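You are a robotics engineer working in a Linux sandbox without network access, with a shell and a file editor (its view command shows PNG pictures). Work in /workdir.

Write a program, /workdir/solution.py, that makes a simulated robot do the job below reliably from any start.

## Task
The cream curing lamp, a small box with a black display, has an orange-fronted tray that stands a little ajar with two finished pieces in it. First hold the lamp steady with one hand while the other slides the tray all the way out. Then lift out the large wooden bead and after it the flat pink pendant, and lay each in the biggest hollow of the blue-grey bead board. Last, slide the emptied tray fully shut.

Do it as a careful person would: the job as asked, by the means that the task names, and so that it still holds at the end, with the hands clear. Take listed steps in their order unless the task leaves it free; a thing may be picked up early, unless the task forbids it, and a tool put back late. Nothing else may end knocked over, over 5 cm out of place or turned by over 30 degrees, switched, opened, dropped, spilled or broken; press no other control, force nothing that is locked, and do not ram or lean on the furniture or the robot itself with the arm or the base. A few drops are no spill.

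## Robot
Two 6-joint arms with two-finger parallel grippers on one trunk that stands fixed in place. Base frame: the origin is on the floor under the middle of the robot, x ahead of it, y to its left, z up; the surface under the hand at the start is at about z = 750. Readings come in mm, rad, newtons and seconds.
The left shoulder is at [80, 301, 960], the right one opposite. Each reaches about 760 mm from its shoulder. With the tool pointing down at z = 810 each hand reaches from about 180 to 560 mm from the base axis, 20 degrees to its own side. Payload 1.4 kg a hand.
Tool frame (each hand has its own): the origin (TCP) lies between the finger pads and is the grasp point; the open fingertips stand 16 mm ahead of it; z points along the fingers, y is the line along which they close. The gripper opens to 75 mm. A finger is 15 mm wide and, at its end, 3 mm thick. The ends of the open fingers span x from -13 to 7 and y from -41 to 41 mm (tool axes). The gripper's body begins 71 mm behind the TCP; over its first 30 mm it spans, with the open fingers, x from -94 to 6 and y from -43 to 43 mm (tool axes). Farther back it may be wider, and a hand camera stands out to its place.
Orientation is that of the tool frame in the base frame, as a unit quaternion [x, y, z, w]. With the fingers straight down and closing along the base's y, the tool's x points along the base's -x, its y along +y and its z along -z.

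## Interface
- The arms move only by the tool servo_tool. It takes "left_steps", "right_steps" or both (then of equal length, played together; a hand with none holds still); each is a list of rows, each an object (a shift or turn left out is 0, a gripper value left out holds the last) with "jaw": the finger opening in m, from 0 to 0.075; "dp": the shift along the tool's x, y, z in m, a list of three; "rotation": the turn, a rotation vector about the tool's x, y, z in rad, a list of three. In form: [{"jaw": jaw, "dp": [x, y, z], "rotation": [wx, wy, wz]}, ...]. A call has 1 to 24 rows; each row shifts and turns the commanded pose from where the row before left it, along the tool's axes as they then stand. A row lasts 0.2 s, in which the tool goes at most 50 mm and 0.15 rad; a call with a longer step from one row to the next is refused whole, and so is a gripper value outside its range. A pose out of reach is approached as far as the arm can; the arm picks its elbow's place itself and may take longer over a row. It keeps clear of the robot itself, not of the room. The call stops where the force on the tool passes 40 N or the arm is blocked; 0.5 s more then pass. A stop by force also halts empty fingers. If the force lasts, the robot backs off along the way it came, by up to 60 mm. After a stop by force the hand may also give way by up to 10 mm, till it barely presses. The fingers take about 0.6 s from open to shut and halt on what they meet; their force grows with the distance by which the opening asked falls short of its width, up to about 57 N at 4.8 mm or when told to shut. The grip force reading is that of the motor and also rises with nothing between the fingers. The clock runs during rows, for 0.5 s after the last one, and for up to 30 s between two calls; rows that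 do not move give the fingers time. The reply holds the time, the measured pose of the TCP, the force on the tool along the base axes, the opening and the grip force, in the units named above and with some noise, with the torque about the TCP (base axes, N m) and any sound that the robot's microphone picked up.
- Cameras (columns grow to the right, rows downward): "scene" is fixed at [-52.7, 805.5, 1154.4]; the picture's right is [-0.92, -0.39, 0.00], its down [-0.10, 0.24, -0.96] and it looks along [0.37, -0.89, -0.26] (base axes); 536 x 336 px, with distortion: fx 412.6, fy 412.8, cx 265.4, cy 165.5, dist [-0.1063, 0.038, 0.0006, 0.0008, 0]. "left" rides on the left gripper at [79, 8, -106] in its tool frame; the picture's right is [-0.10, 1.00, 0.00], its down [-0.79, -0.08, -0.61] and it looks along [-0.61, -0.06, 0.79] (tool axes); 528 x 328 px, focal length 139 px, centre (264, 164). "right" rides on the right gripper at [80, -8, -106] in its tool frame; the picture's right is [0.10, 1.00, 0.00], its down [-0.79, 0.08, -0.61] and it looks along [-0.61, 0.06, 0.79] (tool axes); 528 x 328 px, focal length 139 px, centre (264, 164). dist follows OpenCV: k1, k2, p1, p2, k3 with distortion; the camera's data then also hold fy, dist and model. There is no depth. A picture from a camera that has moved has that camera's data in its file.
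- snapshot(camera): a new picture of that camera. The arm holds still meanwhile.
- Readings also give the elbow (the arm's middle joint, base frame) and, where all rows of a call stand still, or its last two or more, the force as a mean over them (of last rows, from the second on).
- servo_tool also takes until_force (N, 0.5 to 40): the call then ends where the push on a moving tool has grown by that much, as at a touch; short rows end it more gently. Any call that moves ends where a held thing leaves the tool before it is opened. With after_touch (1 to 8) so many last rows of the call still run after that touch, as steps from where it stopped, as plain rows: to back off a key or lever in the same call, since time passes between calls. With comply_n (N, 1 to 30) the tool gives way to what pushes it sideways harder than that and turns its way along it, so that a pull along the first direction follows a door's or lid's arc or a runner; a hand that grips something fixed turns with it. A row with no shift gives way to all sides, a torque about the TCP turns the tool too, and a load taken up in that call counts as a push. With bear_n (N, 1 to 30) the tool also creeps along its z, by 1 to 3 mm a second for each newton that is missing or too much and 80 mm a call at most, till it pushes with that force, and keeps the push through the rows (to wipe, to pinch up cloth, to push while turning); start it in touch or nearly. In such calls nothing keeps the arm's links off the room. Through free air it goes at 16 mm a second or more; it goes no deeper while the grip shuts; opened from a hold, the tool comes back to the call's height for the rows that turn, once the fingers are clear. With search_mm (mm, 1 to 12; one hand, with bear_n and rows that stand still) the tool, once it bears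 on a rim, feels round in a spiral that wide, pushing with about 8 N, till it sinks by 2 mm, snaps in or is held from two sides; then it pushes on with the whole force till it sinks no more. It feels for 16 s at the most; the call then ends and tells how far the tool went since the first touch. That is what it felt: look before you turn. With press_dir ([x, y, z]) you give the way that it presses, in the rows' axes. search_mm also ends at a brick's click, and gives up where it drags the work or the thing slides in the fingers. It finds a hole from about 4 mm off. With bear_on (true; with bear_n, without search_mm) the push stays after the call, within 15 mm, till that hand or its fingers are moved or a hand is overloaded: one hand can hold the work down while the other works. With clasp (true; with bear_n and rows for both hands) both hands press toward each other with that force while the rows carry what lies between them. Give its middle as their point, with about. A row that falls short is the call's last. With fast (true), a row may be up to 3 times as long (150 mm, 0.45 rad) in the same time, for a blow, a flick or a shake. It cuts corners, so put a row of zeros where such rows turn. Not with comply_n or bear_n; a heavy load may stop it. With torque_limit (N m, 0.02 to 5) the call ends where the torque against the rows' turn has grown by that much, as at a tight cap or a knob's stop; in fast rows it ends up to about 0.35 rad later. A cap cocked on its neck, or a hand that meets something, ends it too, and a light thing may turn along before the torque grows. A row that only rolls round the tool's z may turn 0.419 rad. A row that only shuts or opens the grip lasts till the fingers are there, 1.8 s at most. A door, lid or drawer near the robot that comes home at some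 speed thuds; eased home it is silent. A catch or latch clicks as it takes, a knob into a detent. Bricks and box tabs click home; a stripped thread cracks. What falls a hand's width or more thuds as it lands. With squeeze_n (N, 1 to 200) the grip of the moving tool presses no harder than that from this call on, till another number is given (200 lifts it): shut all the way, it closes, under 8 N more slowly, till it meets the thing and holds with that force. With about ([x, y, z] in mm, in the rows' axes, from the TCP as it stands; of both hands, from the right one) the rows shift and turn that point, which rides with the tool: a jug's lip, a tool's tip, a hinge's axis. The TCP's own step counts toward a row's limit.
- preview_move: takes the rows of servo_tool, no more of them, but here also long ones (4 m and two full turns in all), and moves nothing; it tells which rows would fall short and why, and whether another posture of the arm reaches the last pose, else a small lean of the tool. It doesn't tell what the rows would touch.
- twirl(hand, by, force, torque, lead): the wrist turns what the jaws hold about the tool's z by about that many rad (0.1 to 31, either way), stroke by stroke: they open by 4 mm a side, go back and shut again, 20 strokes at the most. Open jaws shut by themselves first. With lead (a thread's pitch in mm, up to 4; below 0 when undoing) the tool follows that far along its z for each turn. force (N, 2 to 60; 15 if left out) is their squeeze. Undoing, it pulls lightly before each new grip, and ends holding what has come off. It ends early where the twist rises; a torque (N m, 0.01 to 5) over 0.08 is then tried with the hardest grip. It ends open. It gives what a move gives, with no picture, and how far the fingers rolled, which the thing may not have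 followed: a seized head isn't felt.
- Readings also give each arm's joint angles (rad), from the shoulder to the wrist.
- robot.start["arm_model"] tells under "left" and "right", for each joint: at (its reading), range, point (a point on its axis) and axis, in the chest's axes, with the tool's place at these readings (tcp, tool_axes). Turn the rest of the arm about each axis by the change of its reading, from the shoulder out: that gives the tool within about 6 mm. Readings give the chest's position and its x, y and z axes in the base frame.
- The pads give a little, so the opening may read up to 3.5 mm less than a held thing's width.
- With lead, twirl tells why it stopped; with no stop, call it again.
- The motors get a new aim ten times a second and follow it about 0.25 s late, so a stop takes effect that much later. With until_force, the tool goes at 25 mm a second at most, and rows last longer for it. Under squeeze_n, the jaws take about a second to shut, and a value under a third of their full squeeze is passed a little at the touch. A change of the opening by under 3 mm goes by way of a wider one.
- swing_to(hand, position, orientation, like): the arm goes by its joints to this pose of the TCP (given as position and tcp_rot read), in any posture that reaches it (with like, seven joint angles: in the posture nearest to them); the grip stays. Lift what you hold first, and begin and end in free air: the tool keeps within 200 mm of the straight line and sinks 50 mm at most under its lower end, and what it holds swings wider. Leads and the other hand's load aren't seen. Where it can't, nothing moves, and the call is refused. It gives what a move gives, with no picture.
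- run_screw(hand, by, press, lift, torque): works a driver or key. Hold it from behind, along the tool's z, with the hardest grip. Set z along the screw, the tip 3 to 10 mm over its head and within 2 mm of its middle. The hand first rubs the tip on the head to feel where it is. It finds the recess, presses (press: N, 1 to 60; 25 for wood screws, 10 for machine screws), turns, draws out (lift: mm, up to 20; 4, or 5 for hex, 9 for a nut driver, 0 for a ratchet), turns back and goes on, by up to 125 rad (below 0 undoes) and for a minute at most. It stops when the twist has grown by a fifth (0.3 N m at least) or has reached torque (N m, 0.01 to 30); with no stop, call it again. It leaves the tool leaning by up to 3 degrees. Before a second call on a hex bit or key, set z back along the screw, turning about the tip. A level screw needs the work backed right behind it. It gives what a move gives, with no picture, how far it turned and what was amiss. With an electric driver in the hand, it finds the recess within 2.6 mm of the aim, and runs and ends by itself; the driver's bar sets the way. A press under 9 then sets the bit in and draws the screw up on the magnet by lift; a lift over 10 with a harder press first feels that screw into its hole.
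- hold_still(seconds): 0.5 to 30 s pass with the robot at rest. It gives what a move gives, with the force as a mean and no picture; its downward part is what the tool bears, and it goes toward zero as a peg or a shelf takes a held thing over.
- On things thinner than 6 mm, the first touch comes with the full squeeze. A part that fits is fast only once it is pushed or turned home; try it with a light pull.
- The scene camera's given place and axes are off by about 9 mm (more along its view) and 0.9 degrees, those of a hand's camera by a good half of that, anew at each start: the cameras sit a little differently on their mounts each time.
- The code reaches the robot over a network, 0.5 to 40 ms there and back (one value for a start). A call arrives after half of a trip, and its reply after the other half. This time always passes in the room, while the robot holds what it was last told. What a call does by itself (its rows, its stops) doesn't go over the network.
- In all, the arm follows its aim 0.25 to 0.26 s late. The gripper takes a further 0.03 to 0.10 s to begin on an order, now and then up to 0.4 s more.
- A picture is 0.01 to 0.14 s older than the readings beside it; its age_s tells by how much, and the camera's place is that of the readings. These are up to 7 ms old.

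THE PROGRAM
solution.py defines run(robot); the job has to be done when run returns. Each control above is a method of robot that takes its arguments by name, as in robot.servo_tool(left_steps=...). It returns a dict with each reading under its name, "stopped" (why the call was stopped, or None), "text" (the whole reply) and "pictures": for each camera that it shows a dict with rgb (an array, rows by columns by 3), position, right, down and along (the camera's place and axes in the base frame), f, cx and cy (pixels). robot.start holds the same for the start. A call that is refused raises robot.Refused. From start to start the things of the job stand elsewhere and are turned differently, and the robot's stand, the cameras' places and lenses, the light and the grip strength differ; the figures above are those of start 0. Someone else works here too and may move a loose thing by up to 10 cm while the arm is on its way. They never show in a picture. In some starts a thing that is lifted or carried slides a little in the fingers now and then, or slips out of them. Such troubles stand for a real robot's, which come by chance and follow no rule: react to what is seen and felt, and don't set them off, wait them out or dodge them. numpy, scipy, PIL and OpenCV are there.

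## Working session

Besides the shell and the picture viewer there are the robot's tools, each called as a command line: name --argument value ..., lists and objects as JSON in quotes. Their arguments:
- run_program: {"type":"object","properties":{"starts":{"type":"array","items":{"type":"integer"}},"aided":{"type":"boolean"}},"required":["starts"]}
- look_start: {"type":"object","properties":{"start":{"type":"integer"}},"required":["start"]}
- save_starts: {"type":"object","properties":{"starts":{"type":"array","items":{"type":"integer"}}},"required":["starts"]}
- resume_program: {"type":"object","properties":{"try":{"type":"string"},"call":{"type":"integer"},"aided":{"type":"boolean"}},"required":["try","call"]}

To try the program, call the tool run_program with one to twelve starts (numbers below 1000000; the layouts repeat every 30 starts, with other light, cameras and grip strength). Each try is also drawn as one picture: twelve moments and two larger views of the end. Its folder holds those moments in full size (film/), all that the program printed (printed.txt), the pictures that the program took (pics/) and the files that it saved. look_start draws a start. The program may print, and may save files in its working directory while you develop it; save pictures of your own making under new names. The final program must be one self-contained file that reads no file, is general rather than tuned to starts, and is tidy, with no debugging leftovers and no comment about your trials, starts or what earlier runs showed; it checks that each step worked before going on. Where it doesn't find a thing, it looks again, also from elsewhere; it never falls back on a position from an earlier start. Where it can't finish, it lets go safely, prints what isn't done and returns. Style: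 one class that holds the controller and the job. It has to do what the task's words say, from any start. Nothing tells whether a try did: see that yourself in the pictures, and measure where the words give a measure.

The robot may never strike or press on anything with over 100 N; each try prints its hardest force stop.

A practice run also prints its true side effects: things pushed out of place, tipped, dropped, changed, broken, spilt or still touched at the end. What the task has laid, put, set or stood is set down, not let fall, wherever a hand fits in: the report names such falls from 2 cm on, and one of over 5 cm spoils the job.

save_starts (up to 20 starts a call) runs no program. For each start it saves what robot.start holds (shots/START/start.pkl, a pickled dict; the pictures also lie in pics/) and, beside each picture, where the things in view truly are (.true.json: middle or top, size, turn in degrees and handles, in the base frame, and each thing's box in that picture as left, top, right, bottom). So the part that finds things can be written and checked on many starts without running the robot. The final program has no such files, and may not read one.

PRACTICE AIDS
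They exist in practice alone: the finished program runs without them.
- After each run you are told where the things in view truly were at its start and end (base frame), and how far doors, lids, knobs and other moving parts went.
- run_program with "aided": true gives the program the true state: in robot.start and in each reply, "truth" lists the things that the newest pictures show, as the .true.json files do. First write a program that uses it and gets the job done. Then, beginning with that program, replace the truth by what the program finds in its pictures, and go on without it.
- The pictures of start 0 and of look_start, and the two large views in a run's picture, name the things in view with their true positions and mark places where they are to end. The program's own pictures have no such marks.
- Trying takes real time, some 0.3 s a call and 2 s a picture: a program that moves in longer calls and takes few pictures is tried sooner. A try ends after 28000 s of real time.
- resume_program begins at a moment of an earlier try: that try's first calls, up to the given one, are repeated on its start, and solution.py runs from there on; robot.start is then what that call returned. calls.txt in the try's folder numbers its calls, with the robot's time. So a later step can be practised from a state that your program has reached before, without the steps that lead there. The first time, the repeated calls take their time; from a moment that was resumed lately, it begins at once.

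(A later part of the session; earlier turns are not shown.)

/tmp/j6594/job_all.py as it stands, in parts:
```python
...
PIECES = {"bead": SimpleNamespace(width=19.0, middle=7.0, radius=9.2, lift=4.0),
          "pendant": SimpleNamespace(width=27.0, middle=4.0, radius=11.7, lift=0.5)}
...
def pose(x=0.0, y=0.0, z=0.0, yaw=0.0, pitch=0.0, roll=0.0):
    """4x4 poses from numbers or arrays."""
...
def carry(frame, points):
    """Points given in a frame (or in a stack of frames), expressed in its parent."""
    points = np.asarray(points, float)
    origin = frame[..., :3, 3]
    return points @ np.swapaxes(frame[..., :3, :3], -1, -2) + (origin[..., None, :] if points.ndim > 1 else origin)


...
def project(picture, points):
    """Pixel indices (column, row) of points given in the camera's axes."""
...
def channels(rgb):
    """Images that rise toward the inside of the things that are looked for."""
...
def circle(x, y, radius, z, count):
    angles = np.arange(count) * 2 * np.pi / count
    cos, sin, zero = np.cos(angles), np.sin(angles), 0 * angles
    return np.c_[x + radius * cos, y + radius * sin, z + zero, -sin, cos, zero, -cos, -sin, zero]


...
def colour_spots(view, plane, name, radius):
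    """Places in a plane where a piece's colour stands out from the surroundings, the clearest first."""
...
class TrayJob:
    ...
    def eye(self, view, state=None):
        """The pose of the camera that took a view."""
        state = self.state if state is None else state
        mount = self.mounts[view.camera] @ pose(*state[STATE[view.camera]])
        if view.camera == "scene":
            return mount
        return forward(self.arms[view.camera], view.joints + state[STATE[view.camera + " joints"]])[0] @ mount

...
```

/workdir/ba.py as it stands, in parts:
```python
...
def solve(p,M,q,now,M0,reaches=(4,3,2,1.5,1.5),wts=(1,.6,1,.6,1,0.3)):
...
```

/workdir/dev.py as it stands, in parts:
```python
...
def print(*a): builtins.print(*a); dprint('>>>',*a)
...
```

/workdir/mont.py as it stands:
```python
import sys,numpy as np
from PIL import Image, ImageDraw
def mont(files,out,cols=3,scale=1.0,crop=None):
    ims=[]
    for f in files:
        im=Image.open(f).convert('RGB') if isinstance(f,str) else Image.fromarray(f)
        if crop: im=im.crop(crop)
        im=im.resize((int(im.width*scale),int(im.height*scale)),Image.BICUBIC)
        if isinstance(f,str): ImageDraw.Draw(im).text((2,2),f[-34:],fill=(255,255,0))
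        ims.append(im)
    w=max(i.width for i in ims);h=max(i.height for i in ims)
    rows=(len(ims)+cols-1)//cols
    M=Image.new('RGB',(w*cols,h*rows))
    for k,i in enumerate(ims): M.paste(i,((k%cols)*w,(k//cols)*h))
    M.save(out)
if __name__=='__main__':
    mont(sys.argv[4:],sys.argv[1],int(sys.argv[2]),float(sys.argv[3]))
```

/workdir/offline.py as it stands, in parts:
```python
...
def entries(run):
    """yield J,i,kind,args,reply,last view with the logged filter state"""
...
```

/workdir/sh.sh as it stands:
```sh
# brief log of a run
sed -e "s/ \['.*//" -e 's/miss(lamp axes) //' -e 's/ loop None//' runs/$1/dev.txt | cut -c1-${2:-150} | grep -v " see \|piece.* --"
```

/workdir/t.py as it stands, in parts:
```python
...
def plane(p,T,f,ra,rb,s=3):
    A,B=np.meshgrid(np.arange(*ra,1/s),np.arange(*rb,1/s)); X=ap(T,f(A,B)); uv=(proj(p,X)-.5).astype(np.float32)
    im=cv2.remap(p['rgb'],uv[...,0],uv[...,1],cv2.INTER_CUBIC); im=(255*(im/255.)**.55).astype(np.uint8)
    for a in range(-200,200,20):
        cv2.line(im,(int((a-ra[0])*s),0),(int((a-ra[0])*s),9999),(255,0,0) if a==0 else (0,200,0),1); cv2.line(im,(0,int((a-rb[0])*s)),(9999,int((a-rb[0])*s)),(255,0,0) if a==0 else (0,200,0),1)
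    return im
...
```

```bash
cd /workdir && sed -e "s/ \['.*//" runs/029_start21/dev.txt | cut -c1-170 | sed -n 1,75p; grep -n "piece" runs/029_start21/dev.txt | sed -n 1,14p | cut -c1-260
```

```text
[0 t0] see scene lamp OK 0.69/61/0.89/d0 trav 20.1 20.0
[1 t0] see right lamp OK 0.90/79/0.93/d10 trav 20.4 20.0
[2 t0] see left lamp -- 0.23/5/0.00/d1 trav None 20.0
[3 t0] see scene board OK 0.47/50/0.06/d0 0.92/97/0.58/d0
[4 t0] see right board OK 0.79/42/0.40/d1
[5 t0] see left board -- 0.68/19/0.00/d7
[11 t11] see right board OK 0.50/43/0.32/d14 0.87/76/0.51/d12
[14 t14] see right lamp OK 0.93/81/0.94/d16 trav 20.9 20.0
[19 t24] see left lamp OK 0.06/5/-0.23/d3 0.95/84/0.95/d10 trav 20.0 20.0
[22 t26] see left lamp OK 0.94/82/0.85/d6 trav 20.8 20.0
[23 t26] plan 0.4 right [-2.6  7.8  0.   0.   0.1 -0.1] [-4.8 45.7 94.7] 0.2
[25 t31] see left lamp OK 0.94/82/0.87/d9 trav 20.1 20.0
[29 t36] hold left miss(lamp axes) [-1.5  0.2  3. ] F [-1.3  0.5  6.6] slant 8.5 w 0.0
[32 t40] see right lamp OK 0.91/68/0.70/d7 trav 20.3 20.0
[35 t41] see right lamp OK 0.95/65/0.00/d2 trav 20.1 20.0
[38 t44] hook right miss(lamp axes) [ 0.3 -0.4  0.6] F [ 0.5 -1.2  2. ] slant 4.5 w 40.0
[40 t46] under way right miss(lamp axes) [-1.1 -1.8  1.4] F [ 2.6  4.  -0.4] slant 3.1 w 40.0
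[43 t51] leaned right miss(lamp axes) [-0.2  4.5 -0.5] F [-0.5 -0.5 -0.6] slant 0.2 w 40.0
[45 t52] leaned right miss(lamp axes) [-0.4  4.3 -0.5] F [ 0.6  3.1 -0.8] slant 0.2 w 40.0
[52 t65] see right lamp OK 0.97/85/0.72/d3 trav 95.0 95.0
[55 t69] see right lamp OK 0.85/75/0.75/d4 trav 95.7 95.0
[58 t72] see right lamp OK 0.94/63/0.88/d7 trav 95.8 95.0
[59 t72] see right board OK 0.84/70/0.54/d11
[60 t72] piece right pendant tray [  14.  -115.7   14. ] loop 90.0 err [-20.9  -3.6  -0.7] 1
[61 t72] piece right bead tray [ -23.7 -118.4   14. ] loop None err [-21.5  -1.1  -5.4] 1
[62 t72] carry right 1.0 0.4 0.4 []
[64 t77] see right lamp OK 0.93/73/0.89/d2 trav 95.3 95.0
[65 t77] piece right bead tray [ -20.  -117.3   14. ] loop None err [-17.9  -0.6  -5.4] 1
[66 t77] steady left 0.2 [-3.4 38.2 94.9] 0.1
[68 t82] see left lamp OK 0.94/82/0.80/d7 trav 94.1 95.0
[73 t88] hold left miss(lamp axes) [-1.7  0.9  1.8] F [ 2.7 -0.   5.9] slant 5.8 w 0.0
[76 t90] see right lamp -- 0.74/56/0.75/d10g trav None 95.0
[77 t90] piece right bead --
>>> Trouble: the bead is no longer where it was.
[84 t104] see right lamp OK 0.96/80/0.68/d6 trav 95.3 95.0
[85 t104] see right board OK 0.84/31/0.30/d2
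[86 t104] piece right pendant tray [  15.6 -115.8   14. ] loop 90.0 err [-20.1  -5.5  -0.4] 1
[87 t104] piece right bead tray [ -22.2 -117.9   14. ] loop None err [-20.6  -2.2  -5.1] 1
[88 t104] carry right 1.0 0.4 0.4 []
[90 t107] see right lamp OK 0.93/78/0.90/d9 trav 95.3 95.0
[91 t107] piece right bead tray [ -21.2 -115.9   14. ] loop None err [-19.7   0.1  -5.2] 1
[92 t107] steady left 0.2 [ 1.7 33.5 94.9] 0.2
[94 t112] see left lamp OK 0.94/82/0.85/d4 trav None 95.0
[99 t117] hold left miss(lamp axes) [-0.2  0.4  2.7] F [ 6.1 -2.   8.6] slant 9.2 w 0.0
[102 t119] see right lamp -- 0.67/52/0.67/d21g trav None 95.0
[103 t119] piece right bead --
>>> Trouble: the bead is no longer where it was.
[110 t133] see right lamp OK 0.98/82/0.68/d4 trav 94.7 95.0
[111 t133] see right board OK 0.97/37/0.56/d2
[112 t133] piece right pendant tray [  14.6 -115.7   14. ] loop 90.0 err [-21.6  -5.5  -0.3] 1
[113 t133] piece right bead tray [ -22.7 -117.7   14. ] loop None err [-21.6  -2.1  -5. ] 1
[114 t133] carry right 1.0 0.4 0.4 []
[116 t137] see right lamp OK 0.94/76/0.89/d6 trav 95.1 95.0
[117 t137] piece right bead tray [ -21.1 -115.9   14. ] loop None err [-20.   -0.2  -5. ] 1
[118 t137] steady left 0.2 [ 2.2 36.7 94.9] 0.1
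[120 t142] see left lamp OK 0.90/79/0.77/d2 trav 94.5 95.0
[124 t147] hold left miss(lamp axes) [1.4 1.6 2.1] F [ 0.2 -1.   5.8] slant 7.3 w 0.0
[127 t148] see right lamp -- 0.66/52/0.75/d10g trav None 95.0
[128 t148] piece right bead --
>>> Trouble: the bead is no longer where it was.
[135 t163] see right lamp OK 0.92/69/0.76/d5 trav 95.6 95.0
[136 t163] see right board OK 0.81/54/0.50/d4
[137 t163] piece right pendant tray [  14.1 -115.4   14. ] loop 90.0 err [-22.4  -5.6  -0.3] 1
[138 t163] piece right bead tray [ -22.5 -117.5   14. ] loop None err [-21.7  -2.5  -5. ] 1
[139 t163] carry right 1.0 0.4 0.4 []
[141 t167] see right lamp OK 0.90/72/0.89/d5 trav 95.1 95.0
[142 t167] piece right bead tray [ -20.8 -116.    14. ] loop None err [-19.9  -0.9  -5.1] 1
[143 t167] steady left 0.2 [-0.3 36.4 94.9] 0.1
[145 t172] see left lamp OK 0.92/80/0.78/d1 trav None 95.0
[149 t177] hold left miss(lamp axes) [0.5 0.4 3. ] F [ 0.4 -0.7  6.6] slant 8.2 w 0.0
[152 t178] see right lamp -- 0.74/56/0.73/d5g trav None 95.0
[153 t178] piece right bead --
>>> Trouble: the bead is no longer where it was.
[160 t192] see right lamp OK 0.95/79/0.70/d4 trav 95.1 95.0
[161 t192] see right board OK 0.85/35/0.28/d0
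24:[60 t72] piece right pendant tray [  14.  -115.7   14. ] loop 90.0 err [-20.9  -3.6  -0.7] 1 ['0.34 -0.06 1.04 1.00 0.01 0.25 0.02', '0.26 -0.05 0.86 0.69 0.18 0.36 0.18', '0.26 -0.07 0.85 0.66 0.16 0.35 0.18']
25:[61 t72] piece right bead tray [ -23.7 -118.4   14. ] loop None err [-21.5  -1.1  -5.4] 1 ['0.42 -0.10 1.14 1.00 0.00 0.20 0.49', '0.20 -0.07 0.81 0.59 0.00 0.39 0.19', '0.26 -0.10 0.52 0.97 0.00 0.13 0.14']
28:[65 t77] piece right bead tray [ -20.  -117.3   14. ] loop None err [-17.9  -0.6  -5.4] 1 ['0.39 0.03 0.55 0.72 0.00 0.17 0.40', '0.40 0.04 1.14 0.88 0.00 0.19 0.19']
33:[77 t90] piece right bead -- ['0.37 0.00 1.00 0.50 0.00 0.17 0.17']
37:[86 t104] piece right pendant tray [  15.6 -115.8   14. ] loop 90.0 err [-20.1  -5.5  -0.4] 1 ['0.35 -0.02 1.13 1.00 0.02 0.26 0.01', '0.31 -0.03 0.91 0.69 0.15 0.44 0.10', '0.28 -0.05 0.97 0.75 0.16 0.39 0.10']
38:[87 t104] piece right bead tray [ -22.2 -117.9   14. ] loop None err [-20.6  -2.2  -5.1] 1 ['0.38 -0.10 1.19 1.00 0.00 0.21 0.60', '0.29 -0.07 0.91 0.66 0.00 0.41 0.07', '0.23 -0.01 0.93 0.50 0.00 0.31 0.05']
41:[91 t107] piece right bead tray [ -21.2 -115.9   14. ] loop None err [-19.7   0.1  -5.2] 1 ['0.51 0.07 0.48 0.81 0.00 0.23 0.34', '0.40 0.03 1.16 0.91 0.00 0.18 0.25']
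46:[103 t119] piece right bead -- ['0.40 -0.01 0.94 0.47 0.00 0.19 0.23']
50:[112 t133] piece right pendant tray [  14.6 -115.7   14. ] loop 90.0 err [-21.6  -5.5  -0.3] 1 ['0.34 -0.02 1.14 1.00 0.03 0.27 0.01', '0.24 -0.02 0.87 0.66 0.13 0.36 0.13', '0.24 -0.05 0.92 0.81 0.20 0.36 0.14']
51:[113 t133] piece right bead tray [ -22.7 -117.7   14. ] loop None err [-21.6  -2.1  -5. ] 1 ['0.41 -0.07 1.14 1.00 0.00 0.21 0.50', '0.32 -0.08 0.89 0.78 0.00 0.43 0.15', '0.37 -0.09 0.59 1.00 0.00 0.16 0.17']
54:[117 t137] piece right bead tray [ -21.1 -115.9   14. ] loop None err [-20.   -0.2  -5. ] 1 ['0.52 0.04 0.60 0.62 0.00 0.19 0.38', '0.40 0.03 1.15 0.88 0.00 0.19 0.21']
59:[128 t148] piece right bead -- ['0.38 -0.01 1.10 0.59 0.00 0.18 0.21']
63:[137 t163] piece right pendant tray [  14.1 -115.4   14. ] loop 90.0 err [-22.4  -5.6  -0.3] 1 ['0.36 -0.01 1.08 1.00 0.03 0.27 0.01', '0.10 -0.02 0.65 0.66 0.15 0.56 0.27', '0.14 -0.04 0.71 0.72 0.19 0.24 0.21']
64:[138 t163] piece right bead tray [ -22.5 -117.5   14. ] loop None err [-21.7  -2.5  -5. ] 1 ['0.43 -0.06 1.21 1.00 0.00 0.20 0.50', '0.44 -0.08 0.57 1.00 0.00 0.20 0.25', '0.16 -0.07 0.75 0.53 0.00 0.25 0.18']
```

```bash
cd /workdir && sh sh.sh 029_start14 | head -40; cat t34.py
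```

```text
[22 t25] plan 1.8 right [-10.7   9.3  -0.   -0.2   0.2   0. ] [-24.9  38.1  94.5] 0.4
[28 t37] hold left [-1.2  0.  -1.4] F [4.4 5.9 8. ] slant 25.5 w 0.0
[39 t50] hook right [-1.2  0.4  1.5] F [-0.4 -1.3  2.1] slant 14.3 w 40.0
[41 t52] under way right [-0.2 -2.7  0.6] F [ 0.8  6.  -0.7] slant 14.6 w 40.0
[44 t58] leaned right [ 0.7  2.4 -2. ] F [ 0.6  4.5 -2.6] slant 15.3 w 40.0
[58 t82] piece left pendant tray [  15.1 -112.4   14. ] loop 90.0 err [ 4.  15.8 -1.1] 1
[59 t82] piece left bead tray [ -22.7 -114.9   14. ] err [ 5.6 17.4 -5.9] 1
[60 t82] carry right 3.0 2.2 0.4 []
[64 t93] piece right bead tray [ -21.9 -116.5   14. ] err [ 4.7 16.2 -5.9] 1
[65 t93] steady left 0.9 [16.9 44.2 94.1] 0.3
[72 t104] hold left [-1.   0.8 -0.1] F [2.2 4.1 7.5] slant 17.0 w 0.0
[80 t111] lower right [-0.7  1.  -3.6] F [ 0.4 -2.6  2. ] slant 22.9 w 35.0
[82 t112] pick right [-0.4  0.4 -4. ] F [-0.2  2.4  1. ] slant 22.9 w 35.0
[84 t113] gripped right [-1.2  2.1 -2.9] F [ 0.6 -4.6  0.3] slant 22.9 w 18.0
[100 t136] lower right [ 0.   1.  -4.1] F [ 0.1 -3.   2.3] slant 28.6 w 17.5
[102 t137] lower right [ 0.1  1.2 -3.7] F [1.  0.9 3.5] slant 28.6 w 17.5
[104 t138] lay right [-0.1  0.6 -4.7] F [2.8 6.4 0.4] slant 28.6 w 17.5
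[113 t144] piece right bead big hollow [31.4 43.2  4. ] err [14.8 23.7 -7.1] 1
[120 t154] piece left pendant tray [  15.1 -113.5   14. ] loop 90.0 err [ 2.1 15.7 -1.4] 1
[121 t154] carry right 3.8 0.9 0.4 []
[125 t165] piece right pendant tray [  14.6 -113.7   14. ] loop 90.0 err [ 1.9 15.6 -1.7] 1
[126 t165] steady left 1.1 [-33.1  30.3  94.6] 0.4
[132 t174] hold left [0.8 0.4 1.1] F [2.8 4.2 7.1] slant 20.0 w 0.0
[143 t185] lower right [ 0.7  0.8 -0.7] F [ 1.1 -1.6  1.7] slant 22.9 w 43.8
[145 t186] pick right [ 0.   0.6 -0.7] F [ 0.   1.7 -1. ] slant 22.9 w 43.8
[147 t188] gripped right [ 0.   0.6 -0.7] F [ 0.2 -0.2  1.2] slant 22.9 w 25.8
[164 t208] piece right bead big hollow [34.8 37.9  4. ] err [13.4 24.9 -6.7] 1
[173 t219] lower right [ 1.4  0.8 -0.5] F [-0.2 -2.4  2.4] slant 34.4 w 25.8
[175 t219] lay right [ 1.3  0.8 -0.8] F [1.6 2.9 0.6] slant 34.4 w 25.8
[186 t236] piece right bead big hollow [32.2 43.9  4. ] err [16.1 23.7 -6.9] 1
[187 t236] piece right pendant big hollow [-26.   49.3   4. ] loop 130.0 err [12.3 25.8 -2.2] 1
[192 t245] shut plan 0.6 left [-26.6  40.9  -0.4  -0.2   0.2   0.1  -0. ]
[192 t245] shut plan 0.5 right [26.3 39.3 -0.2  0.   0.3  0.  -0. ]
[197 t257] steady left 1.2 [-37.1  36.5  94.9] 0.3
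[203 t266] hold left [1.2 0.4 0.9] F [5.8 6.  7.9] slant 16.8 w 0.0
[209 t275] front right [-1.  -0.6  0.8] F [ 1.2 -7.1  1.6] slant 15.2 w 0.0
[213 t283] leaned right [-0.2 -1.3  0.9] F [ 0.  -3.7  0.9] slant 16.8 w 0.0
[228 t315] piece right pendant big hollow [-25.   49.1   4. ] loop 130.0 err [10.9 24.1 -1.7] 1
[229 t315] piece right bead big hollow [32.1 43.7  4. ] err [15.7 22.6 -6.4] 1
[234 t317] piece right bead big hollow [32.8 44.   4. ] err [15.  21.9 -6.6] 1
"""pictures of a run at log indices: run i1 i2 ... (crop option c=x,y,w,h)"""
import pickle,sys,numpy as np,cv2
from mont import mont
log=pickle.load(open(f'runs/{sys.argv[1]}/log.pkl','rb')); ims=[]
for a in sys.argv[2:]:
    i=int(a)
    while not log[i][2].get('pictures'): i-=1
    for c,p in log[i][2]['pictures'].items():
        im=p['rgb'][:328,:528].copy(); cv2.putText(im,f'{i} {c}',(4,14),0,.5,(255,255,0),1); ims.append(im); break
mont(ims,'/tmp/a.png',2 if len(ims)<=4 else 3,1.5 if len(ims)<=4 else 1)
```

```bash
cd /workdir && python3 t34.py 029_start21 64 76 102 127 && sed -e "s/ \['.*//" runs/029_start14/dev.txt | cut -c1-150 | sed -n 12,32p
```

```text
[24 t32] see left lamp OK 0.97/85/0.92/d19 trav 20.3 20.0
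[28 t37] hold left miss(lamp axes) [-1.2  0.  -1.4] F [4.4 5.9 8. ] slant 25.5 w 0.0
[32 t44] see right lamp OK 0.56/39/0.00/d12 0.95/69/0.00/d11 trav 20.4 20.0
[35 t46] see right lamp OK 0.94/64/0.00/d2 trav 20.3 20.0
[39 t50] hook right miss(lamp axes) [-1.2  0.4  1.5] F [-0.4 -1.3  2.1] slant 14.3 w 40.0
[41 t52] under way right miss(lamp axes) [-0.2 -2.7  0.6] F [ 0.8  6.  -0.7] slant 14.6 w 40.0
[44 t58] leaned right miss(lamp axes) [ 0.7  2.4 -2. ] F [ 0.6  4.5 -2.6] slant 15.3 w 40.0
[53 t78] see left lamp OK 0.93/81/0.76/d10 trav 94.3 93.0
[56 t82] see left lamp OK 0.96/76/0.92/d4 trav 93.8 93.0
[57 t82] see left board OK 0.90/47/0.48/d22
[58 t82] piece left pendant tray [  15.1 -112.4   14. ] loop 90.0 err [ 4.  15.8 -1.1] 1
[59 t82] piece left bead tray [ -22.7 -114.9   14. ] loop None err [ 5.6 17.4 -5.9] 1
[60 t82] carry right 3.0 2.2 0.4 []
[63 t93] see right lamp -- 0.67/46/0.00/d3 trav None 93.0
[64 t93] piece right bead tray [ -21.9 -116.5   14. ] loop None err [ 4.7 16.2 -5.9] 1
[65 t93] steady left 0.9 [16.9 44.2 94.1] 0.3
[68 t100] see left lamp OK 0.91/71/0.90/d12 trav 94.7 93.0
[72 t104] hold left miss(lamp axes) [-1.   0.8 -0.1] F [2.2 4.1 7.5] slant 17.0 w 0.0
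[75 t106] see right lamp -- 0.62/25/0.00/d2g trav None 93.0
[76 t106] piece right bead --
[80 t111] lower right miss(lamp axes) [-0.7  1.  -3.6] F [ 0.4 -2.6  2. ] slant 22.9 w 35.0
```

View /tmp/a.png

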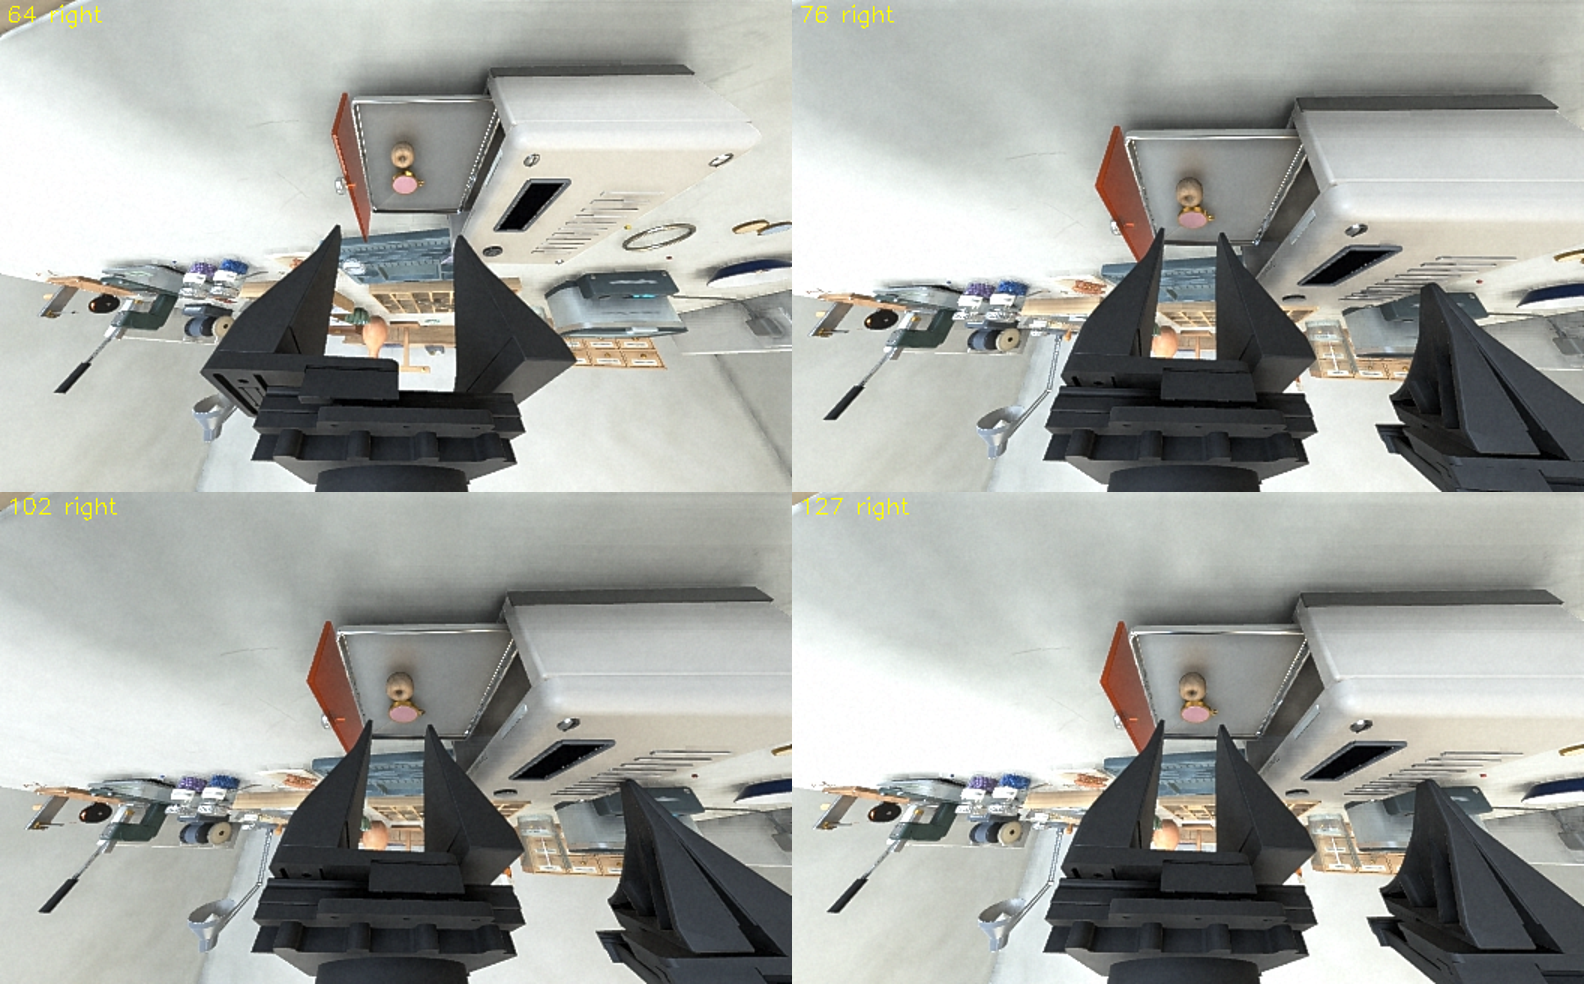

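```bash
cd /workdir && cat > t45.py <<'EOF'
from offline import *
run=sys.argv[1]; idx=set(map(int,sys.argv[2:])); ims=[]
for J,i,n,k,r,v in entries(run):
    if i in idx and n=='piece':
        name=k['name']; near=k['near']; eye=J.eye(v); plane=pose(*near)@pose(z=PIECES[name].middle)
        P=np.linalg.solve(eye,plane); sight=plane[:3,3]-eye[:3,3]; sight/=np.linalg.norm(sight)
        spots=colour_spots(v,P,name,30); print(i,'sight',sight,'spots',spots,np.linalg.norm(np.cross(spots,sight),axis=1))
        c=project(v.picture,P[:3,3]); x,y=c.round().astype(int)
        for im in (v.picture['rgb'],np.dstack([np.clip(v.channels[name]*400+60,0,255).astype(np.uint8)]*3)):
            a=cv2.resize(im[y-25:y+25,x-25:x+25],None,fx=7,fy=7,interpolation=cv2.INTER_CUBIC).copy()
            cv2.circle(a,tuple(((c-[x-25,y-25]+.5)*7).astype(int).tolist()),3,(0,255,0),-1)
            for s in spots: cv2.circle(a,tuple(((project(v.picture,carry(P,s))-[x-25,y-25]+.5)*7).astype(int).tolist()),3,(255,0,0),-1)
            ims.append(a)
mont(ims,'/tmp/a.png',4,1)
EOF
python3 t45.py 029_start21 65 77 103 128; sh sh.sh 029_start25 | cut -c1-130; grep -B8 -A3 "Trouble" runs/029_start28/dev.txt | cut -c1-400
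```

```text
[29 t37] plan 3.0 left [-2.7  7.6  3.1  0.  -0.1  0.1] [41.  24.8 93.3] 0.7
[36 t53] hold right [ 1.9 -2.  -1.5] F [ 8.8 -4.5  5.2] slant 39.5 w 0.0
[45 t62] hook left [ 0.8 -0.1 -0.7] F [ 0.5 -1.3  2.5] slant 3.8 w 40.0
[47 t64] under way left [-0.2 -3.1  0.7] F [-1.2  4.2 -1.4] slant 2.9 w 40.0
[50 t70] leaned left [ 1.5 -0.1  0.3] F [ 0.7  1.1 -1.8] slant 1.8 w 40.3
[63 t91] piece left pendant tray [  15.4 -114.7   14. ] loop 90.0 err [ 3.5 -3.6 -1.6] 1
[64 t91] piece left bead tray [ -22.4 -117.2   14. ] err [ 6.7 -5.4 -6.4] 1
[65 t91] carry right 5.3 4.7 0.6 []
[71 t105] piece right bead tray [ -23.1 -117.6   14. ] err [ 6.5 -4.9 -6.1] 1
[72 t105] steady left 3.8 [-57.8  39.6  94.1] 0.4
[72 t105] bend left 2.3 0.0 [-0.1 -0.1 -0.1 -0.1  0.   0.1]
[79 t117] hold left [-2.1 -0.8  2.6] F [-2.2  3.3  5.4] slant 19.9 w 0.0
[88 t125] lower right [-0.4 -0.3 -2.7] F [ 4.9 -1.6  0.9] slant 34.4 w 35.1
[90 t126] pick right [ 0.2  0.2 -1.9] F [ 3.6 -0.6 -0.5] slant 34.4 w 35.1
[92 t128] gripped right [ 0.9  0.5 -4.8] F [ 7.4 -1.2  0.1] slant 34.4 w 17.7
[97 t137] bend left 6.6 0.1 [-0.1 -0.3 -0.2 -0.1 -0.   0.1]
[111 t159] lower right [-1.6  3.4 -1.5] F [ 0.7 -0.5  1.4] slant 28.6 w 17.7
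[113 t159] lay right [-0.8  4.  -1.5] F [ 2.1 -1.8 -0.4] slant 28.6 w 17.7
[121 t167] piece right pendant tray [  12.  -119.8   14. ] loop 50.0 err [ 0.5  1.1 -0.6] 1
[122 t167] piece right bead big hollow [24.3 37.8  4. ] err [ 0.3 -8.7 -7.4] 1
[129 t176] piece left pendant tray [  15.1 -115.1   14. ] loop 90.0 err [ 2.9 -4.6 -0.6] 1
[130 t176] carry right 5.9 5.4 0.5 []
[135 t187] piece right pendant tray [  13.6 -114.9   14. ] loop 90.0 err [ 3.7 -3.4 -0.5] 1
[136 t187] steady left 3.5 [-59.3  24.2  94.8] 0.2
[136 t187] bend left 3.4 0.1 [-0.  -0.1 -0.1 -0.1 -0.   0.1]
[144 t201] hold left [-1.  -1.1  8.5] F [-0.3 -1.2  2.8] slant 14.6 w 0.0
>>> Trouble: the hand does not rest on the lamp.
[146 t203] bend left 8.6 0.2 [-0.  -0.1 -0.3 -0.1 -0.   0.2]
[150 t211] piece right pendant tray [   2.9 -115.1   14. ] loop 0.0 err [10.   4.8 -7.9] 1
[157 t222] lower right [ 1.3 -2.4 -6.6] F [ 6.8 -1.8  4.1] slant 28.6 w 44.1
[159 t224] lower right [ 2.1  0.4 -7.3] F [ 7.4 -0.7  4.8] slant 28.6 w 43.8
[161 t226] lower right [ 1.9 -2.5 -7. ] F [-2.4  0.   5.9] slant 28.6 w 43.8
[163 t227] pick right [ 1.8 -1.7 -7.9] F [-4.6  0.6  2.5] slant 28.6 w 43.8
[165 t230] gripped right [ 4.  -0.8 -8.3] F [-0.6  0.7  1.7] slant 28.6 w 0.0
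>>> Trouble: the fingers missed the pendant.
[178 t251] piece left pendant tray [  21.6 -121.6   14. ] loop 90.0 err [ 2.2 -5.  -6.8] 1
[182 t255] relay [370. -10.   0.] 73.98448 1.8 1.2
[182 t255] relay [420. -30.   0.] 78.39923 1.8 1.1
[182 t255] relay [410.  20.   0.] 58.42249 2.6 1.4
[182 t255] relay [470. -30.   0.] 68.40699 2.1 0.9
[182 t255] relay [320. -20.   0.] 45.984493 3.6 3.0
[182 t255] carry left 2.9 1.6 0.3 [420. -30.   0.]
[185 t260] piece left pendant tray [  22.6 -117.4   14. ] loop 270.0 err [ 6.7 -5.5 -2.8] 1
[186 t260] steady right 3.3 [55.4 44.  93.4] 0.6
[193 t275] hold right [1.2 1.6 2.3] F [-2.8  3.3  5.6] slant 36.0 w 0.0
[201 t282] lower left [-0.5 -0.3 -1. ] F [-1.2  0.1  1.4] slant 17.2 w 42.9
[203 t283] pick left [-0.4 -0.4 -0.6] F [0.1 1.  0.8] slant 17.2 w 42.9
[205 t285] gripped left [-0.2 -0.4 -0.6] F [ 0.8 -2.   0.9] slant 17.2 w 25.5
[217 t305] lower left [ 0.6 -0.2 -3.8] F [-1.3 -6.   3.2] slant 17.2 w 25.5
[219 t306] lower left [-1.3  0.2 -3.8] F [-1.9 -4.8  4.1] slant 17.2 w 25.5
[221 t308] lower left [ 1.1  0.1 -2.8] F [ 0.2 -1.9  3.9] slant 17.2 w 25.5
[223 t308] lay left [ 0.4 -0.4 -4.2] F [ 0.1 -2.8  1.5] slant 17.2 w 25.5
[231 t317] piece left bead big hollow [28.3 43.   4. ] err [ -0.3 -15.8  -7.4] 1
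[232 t317] piece left pendant table [421.4 -30.    0. ] loop 330.0 err [-0.6 -7.  -2. ] 1
[233 t317] carry right 0.9 0.3 0.4 []
[237 t329] piece right pendant table [422.9 -27.5   0. ] loop 330.0 err [ 0.9 -4.5 -2. ] 1
[240 t331] piece right pendant table [423.4 -26.2   0. ] loop 320.0 err [ 1.4 -3.2 -2. ] 1
[244 t336] lower right [-0.6  0.1 -0.8] F [1.7 0.2 2.3] slant 22.9 w 43.2
[246 t336] pick right [-1.1  0.3 -0.7] F [ 2.6 -1.3 -0.2] slant 22.9 w 43.2
[248 t338] gripped right [-0.2 -0.2 -0.8] F [ 2.2 -0.1  1.8] slant 22.9 w 25.8
[257 t347] piece right bead big hollow [25.2 40.6  4. ] err [  0.2 -12.3  -7.6] 1
[261 t352] lower right [ 1.2  2.1 -1.1] F [ 2.8 -2.2  2.1] slant 28.6 w 25.8
[263 t352] lay right [ 0.8  1.9 -2.1] F [ 4.8 -4.3  0.6] slant 28.6 w 25.8
[272 t364] piece right bead big hollow [24.9 39.7  4. ] err [  1.2 -11.2  -7.4] 1
[273 t364] piece right pendant big hollow [-19.   42.8   4. ] loop 90.0 err [-0.1 -9.4 -2.5] 1
[280 t378] shut plan 0.4 left [-20.6  37.9   3.1   0.1  -0.3   0.    0. ]
[280 t378] shut plan 1.2 right [34.6 34.4 -2.6  0.2 -0.5  0.1 -0.1]
[284 t386] steady right 2.5 [45.2 23.5 93.8] 0.6
[290 t400] hold right [ 0.1  0.6 -0.9] F [-3.3  3.4  7.6] slant 34.0 w 0.0
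[296 t409] front left [ 0.9  0.1 -1.7] F [-0.5 -0.   2.6] slant 14.9 w 0.0
[300 t417] leaned left [-0.4 -3.   2.2] F [ 1.2 -5.1  0.9] slant 16.8 w 0.0
[314 t444] piece right pendant big hollow [-19.2  42.6   4. ] loop 90.0 err [-0.6 -9.  -2.6] 1
[315 t444] piece right bead big hollow [24.7 39.5  4. ] err [  0.8 -10.9  -7.4] 1
[320 t446] piece right bead big hollow [25.9 40.3  4. ] err [  0.6 -12.8  -7.4] 1
[321 t446] piece right pendant big hollow [-17.5  43.4   4. ] loop 90.0 err [ -1.1 -11.3  -2.6] 1
>>> The job is done.
[141 t185] see right lamp -- 0.77/39/0.00/d4g trav None 95.0
[142 t185] piece right pendant -- ['0.30 0.00 0.70 0.88 0.17 0.26 0.06']
[148 t191] lower right miss(lamp axes) [ 0.8 -1.7 -1.6] F [ 6.4 -2.3  0.6] slant 22.9 w 43.7
[150 t192] lower right miss(lamp axes) [ 2.4  0.5 -0.1] F [ 4.6 -0.9  0.3] slant 22.9 w 43.7
[152 t192] pick right miss(lamp axes) [ 4.5 -0.5 -0.7] F [-2.6  0.8  1.5] slant 22.9 w 43.7
[154 t194] gripped right miss(lamp axes) [ 4.1 -1.5 -0.7] F [ 1.9 -0.7  1.8] slant 22.9 w 25.7
  !! 157 servo_tool None ['right hand out of reach, approached as far as the arm can: row 7 (row 7: the arm would meet the other arm; short by 5.0 mm and 0.0 rad)', "right joints allow a turn about the tool's z of: [1.047, 0.0]"]
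  !! 160 servo_tool None ['left hand out of reach, approached as far as the arm can: row 10 (row 10: the arm would meet the other arm; short by 15.0 mm and 0.035 rad)', "left joints allow a turn about the tool's z of: [0.0, -0.698]"]
>>> Trouble: the left arm could not follow its way.
[168 t221] see left board OK 0.93/82/0.52/d11
[169 t221] piece left bead big hollow [-18.5  44.2   4. ] loop None err [-18.7 -13.3  -7.3] 1 ['0.39 -0.10 1.15 1.00 0.00 0.18 0.14']
[174 t230] see right board OK 0.85/70/0.64/d5Traceback (most recent call last):
  File "/workdir/t45.py", line 14, in <module>
    mont(ims,'/tmp/a.png',4,1)
    ~~~~^^^^^^^^^^^^^^^^^^^^^^
  File "/workdir/mont.py", line 11, in mont
    w=max(i.width for i in ims);h=max(i.height for i in ims)
ValueError: max() iterable argument is empty
```

View /tmp/a.png

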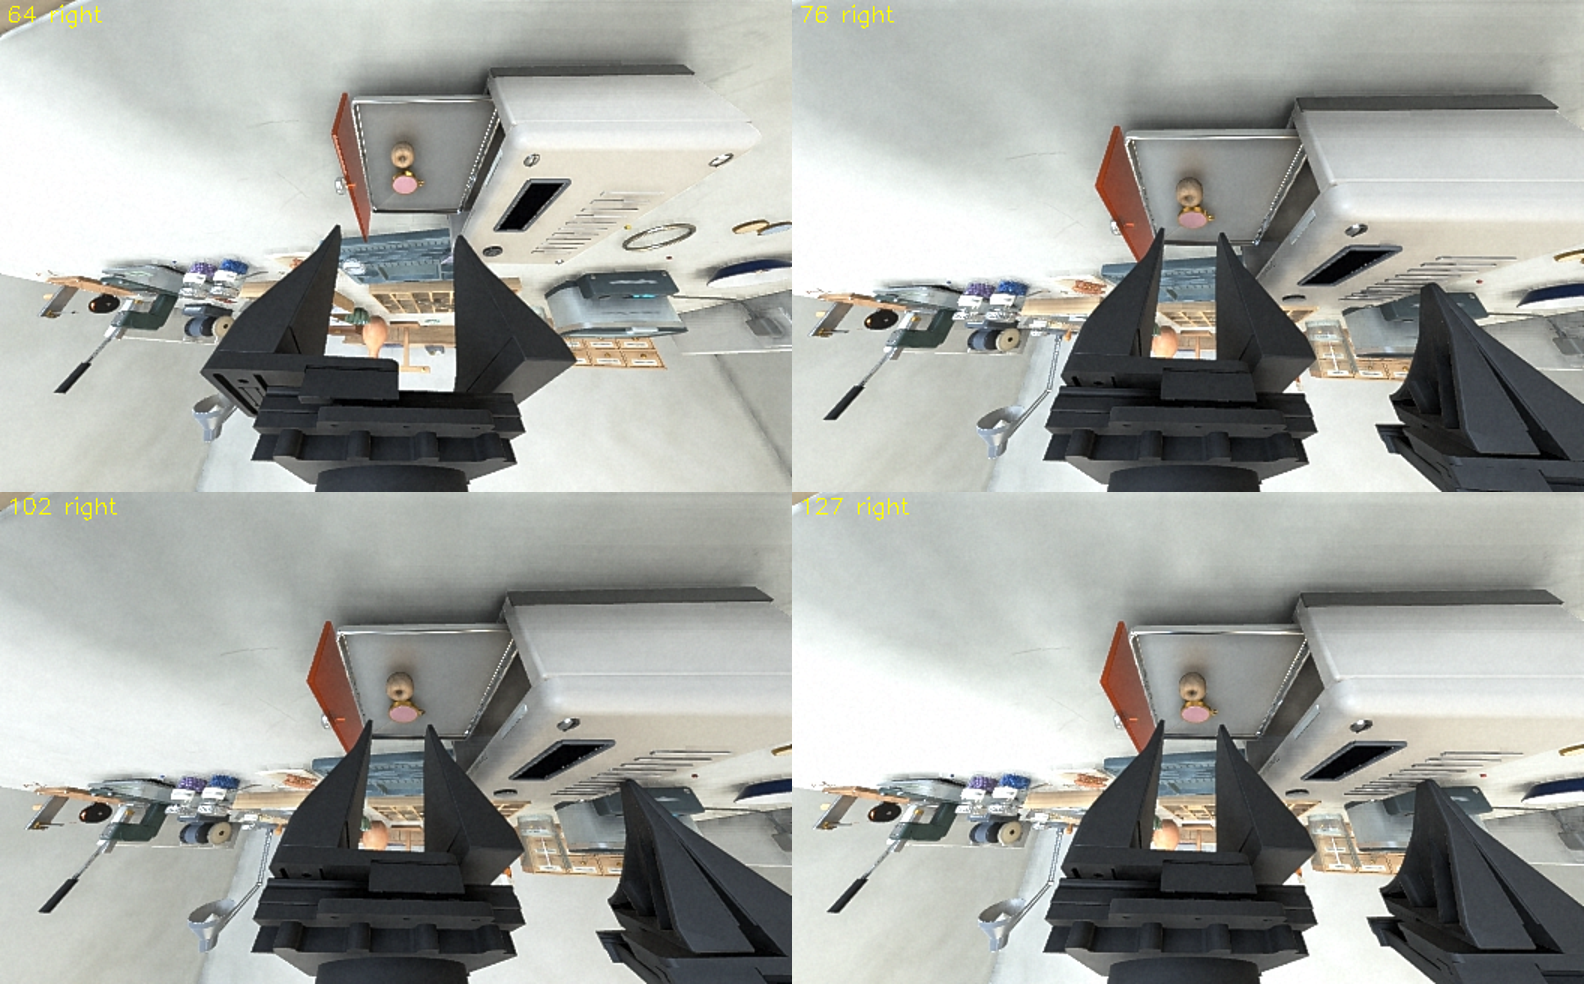

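```bash
cd /workdir && sed -i 's/if i in idx and n/if i-1 in idx and n/' t45.py && python3 t45.py 029_start21 65 77 103 128; sed -e "s/ \['.*//" runs/029_start25/dev.txt | awk -F'[][ ]' '($2>=125 && $2<=186)' | cut -c1-150; grep "steady\|hold\|plan\|carry" runs/029_start28/dev.txt | cut -c1-150
```

```text
66 sight [ 0.6 -0.1 -0.8] spots [[18. -2.  0.]
 [ 6.  0.  0.]] [14.6  4.9]
78 sight [ 0.7 -0.2 -0.7] spots [[14.  0.  0.]] [9.9]
104 sight [ 0.7 -0.2 -0.7] spots [[14. -2.  0.]] [9.7]
129 sight [ 0.7 -0.2 -0.7] spots [[14.  0.  0.]] [9.7]
[126 t176] see left lamp OK 0.98/59/0.90/d1 trav 94.6 94.0
[127 t176] see left board OK 0.91/45/0.43/d3
[128 t176] piece left bead -- []
[129 t176] piece left pendant tray [  15.1 -115.1   14. ] loop 90.0 err [ 2.9 -4.6 -0.6] 1
[130 t176] carry right 5.9 5.4 0.5 []
[134 t187] see right lamp OK 0.85/70/0.87/d4 trav 94.3 94.0
[135 t187] piece right pendant tray [  13.6 -114.9   14. ] loop 90.0 err [ 3.7 -3.4 -0.5] 1
[136 t187] steady left 3.5 [-59.3  24.2  94.8] 0.2
[136 t187] bend left 3.4 0.1 [-0.  -0.1 -0.1 -0.1 -0.   0.1]
[139 t193] see left lamp OK 0.91/73/0.90/d57 0.91/73/0.90/d57 trav None 94.0
[144 t201] hold left miss(lamp axes) [-1.  -1.1  8.5] F [-0.3 -1.2  2.8] slant 14.6 w 0.0
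[146 t203] bend left 8.6 0.2 [-0.  -0.1 -0.3 -0.1 -0.   0.2]
[149 t211] see right lamp -- 0.63/40/0.69/d48g trav None 94.0
[150 t211] piece right pendant tray [   2.9 -115.1   14. ] loop 0.0 err [10.   4.8 -7.9] 1
[157 t222] lower right miss(lamp axes) [ 1.3 -2.4 -6.6] F [ 6.8 -1.8  4.1] slant 28.6 w 44.1
[159 t224] lower right miss(lamp axes) [ 2.1  0.4 -7.3] F [ 7.4 -0.7  4.8] slant 28.6 w 43.8
[161 t226] lower right miss(lamp axes) [ 1.9 -2.5 -7. ] F [-2.4  0.   5.9] slant 28.6 w 43.8
[163 t227] pick right miss(lamp axes) [ 1.8 -1.7 -7.9] F [-4.6  0.6  2.5] slant 28.6 w 43.8
[165 t230] gripped right miss(lamp axes) [ 4.  -0.8 -8.3] F [-0.6  0.7  1.7] slant 28.6 w 0.0
[175 t251] see left lamp OK 0.90/64/0.90/d11 trav 97.2 94.9
[176 t251] see left board -- 0.81/17/0.00/d11
[177 t251] piece left bead -- []
[178 t251] piece left pendant tray [  21.6 -121.6   14. ] loop 90.0 err [ 2.2 -5.  -6.8] 1
[181 t255] see left lamp OK 0.87/73/0.82/d13 trav 95.7 94.9
[182 t255] relay [370. -10.   0.] 73.98448 1.8 1.2
[182 t255] relay [420. -30.   0.] 78.39923 1.8 1.1
[182 t255] relay [410.  20.   0.] 58.42249 2.6 1.4
[182 t255] relay [470. -30.   0.] 68.40699 2.1 0.9
[182 t255] relay [320. -20.   0.] 45.984493 3.6 3.0
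[182 t255] carry left 2.9 1.6 0.3 [420. -30.   0.]
[184 t260] see left lamp OK 0.84/43/0.92/d33 0.84/43/0.92/d33 trav 95.3 94.9
[185 t260] piece left pendant tray [  22.6 -117.4   14. ] loop 270.0 err [ 6.7 -5.5 -2.8] 1
[186 t260] steady right 3.3 [55.4 44.  93.4] 0.6
[23 t28] plan 2.9 left [ 0.9  7.9  3.1 -0.  -0.1  0. ] [45.5 27.7 93.6] 0.6
[30 t45] hold right miss(lamp axes) [ 3.2 -0.5  2.8] F [-6.3  6.5  5.8] slant 36.0 w 0.0
[58 t78] carry right 1.1 0.7 0.5 []
[63 t88] steady left 4.4 [-58.5  39.6  93.8] 0.4
[72 t104] hold left miss(lamp axes) [-2.5 -2.2  1. ] F [-1.5  5.6  3.8] slant 23.2 w 0.0
[120 t157] carry right 1.5 1.2 0.4 []
[126 t168] steady left 3.0 [-41.7  39.4  93.8] 0.4
[138 t183] hold left miss(lamp axes) [-0.4  0.4 -1.4] F [ 1.1 -5.2  0.1] slant 22.1 w 0.0
[202 t256] shut plan 0.5 left [-20.5  40.1  -3.   -0.1  -0.3   0.   -0.1]
[202 t256] shut plan 0.8 right [23.  42.9  3.1  0.3 -0.3  0.1  0.1]
[205 t261] steady right 2.9 [44.1 39.2 93.9] 0.6
[212 t275] hold right miss(lamp axes) [-0.6 -0.5  1. ] F [ 1.2 -0.3  6.1] slant 33.9 w 0.0
```

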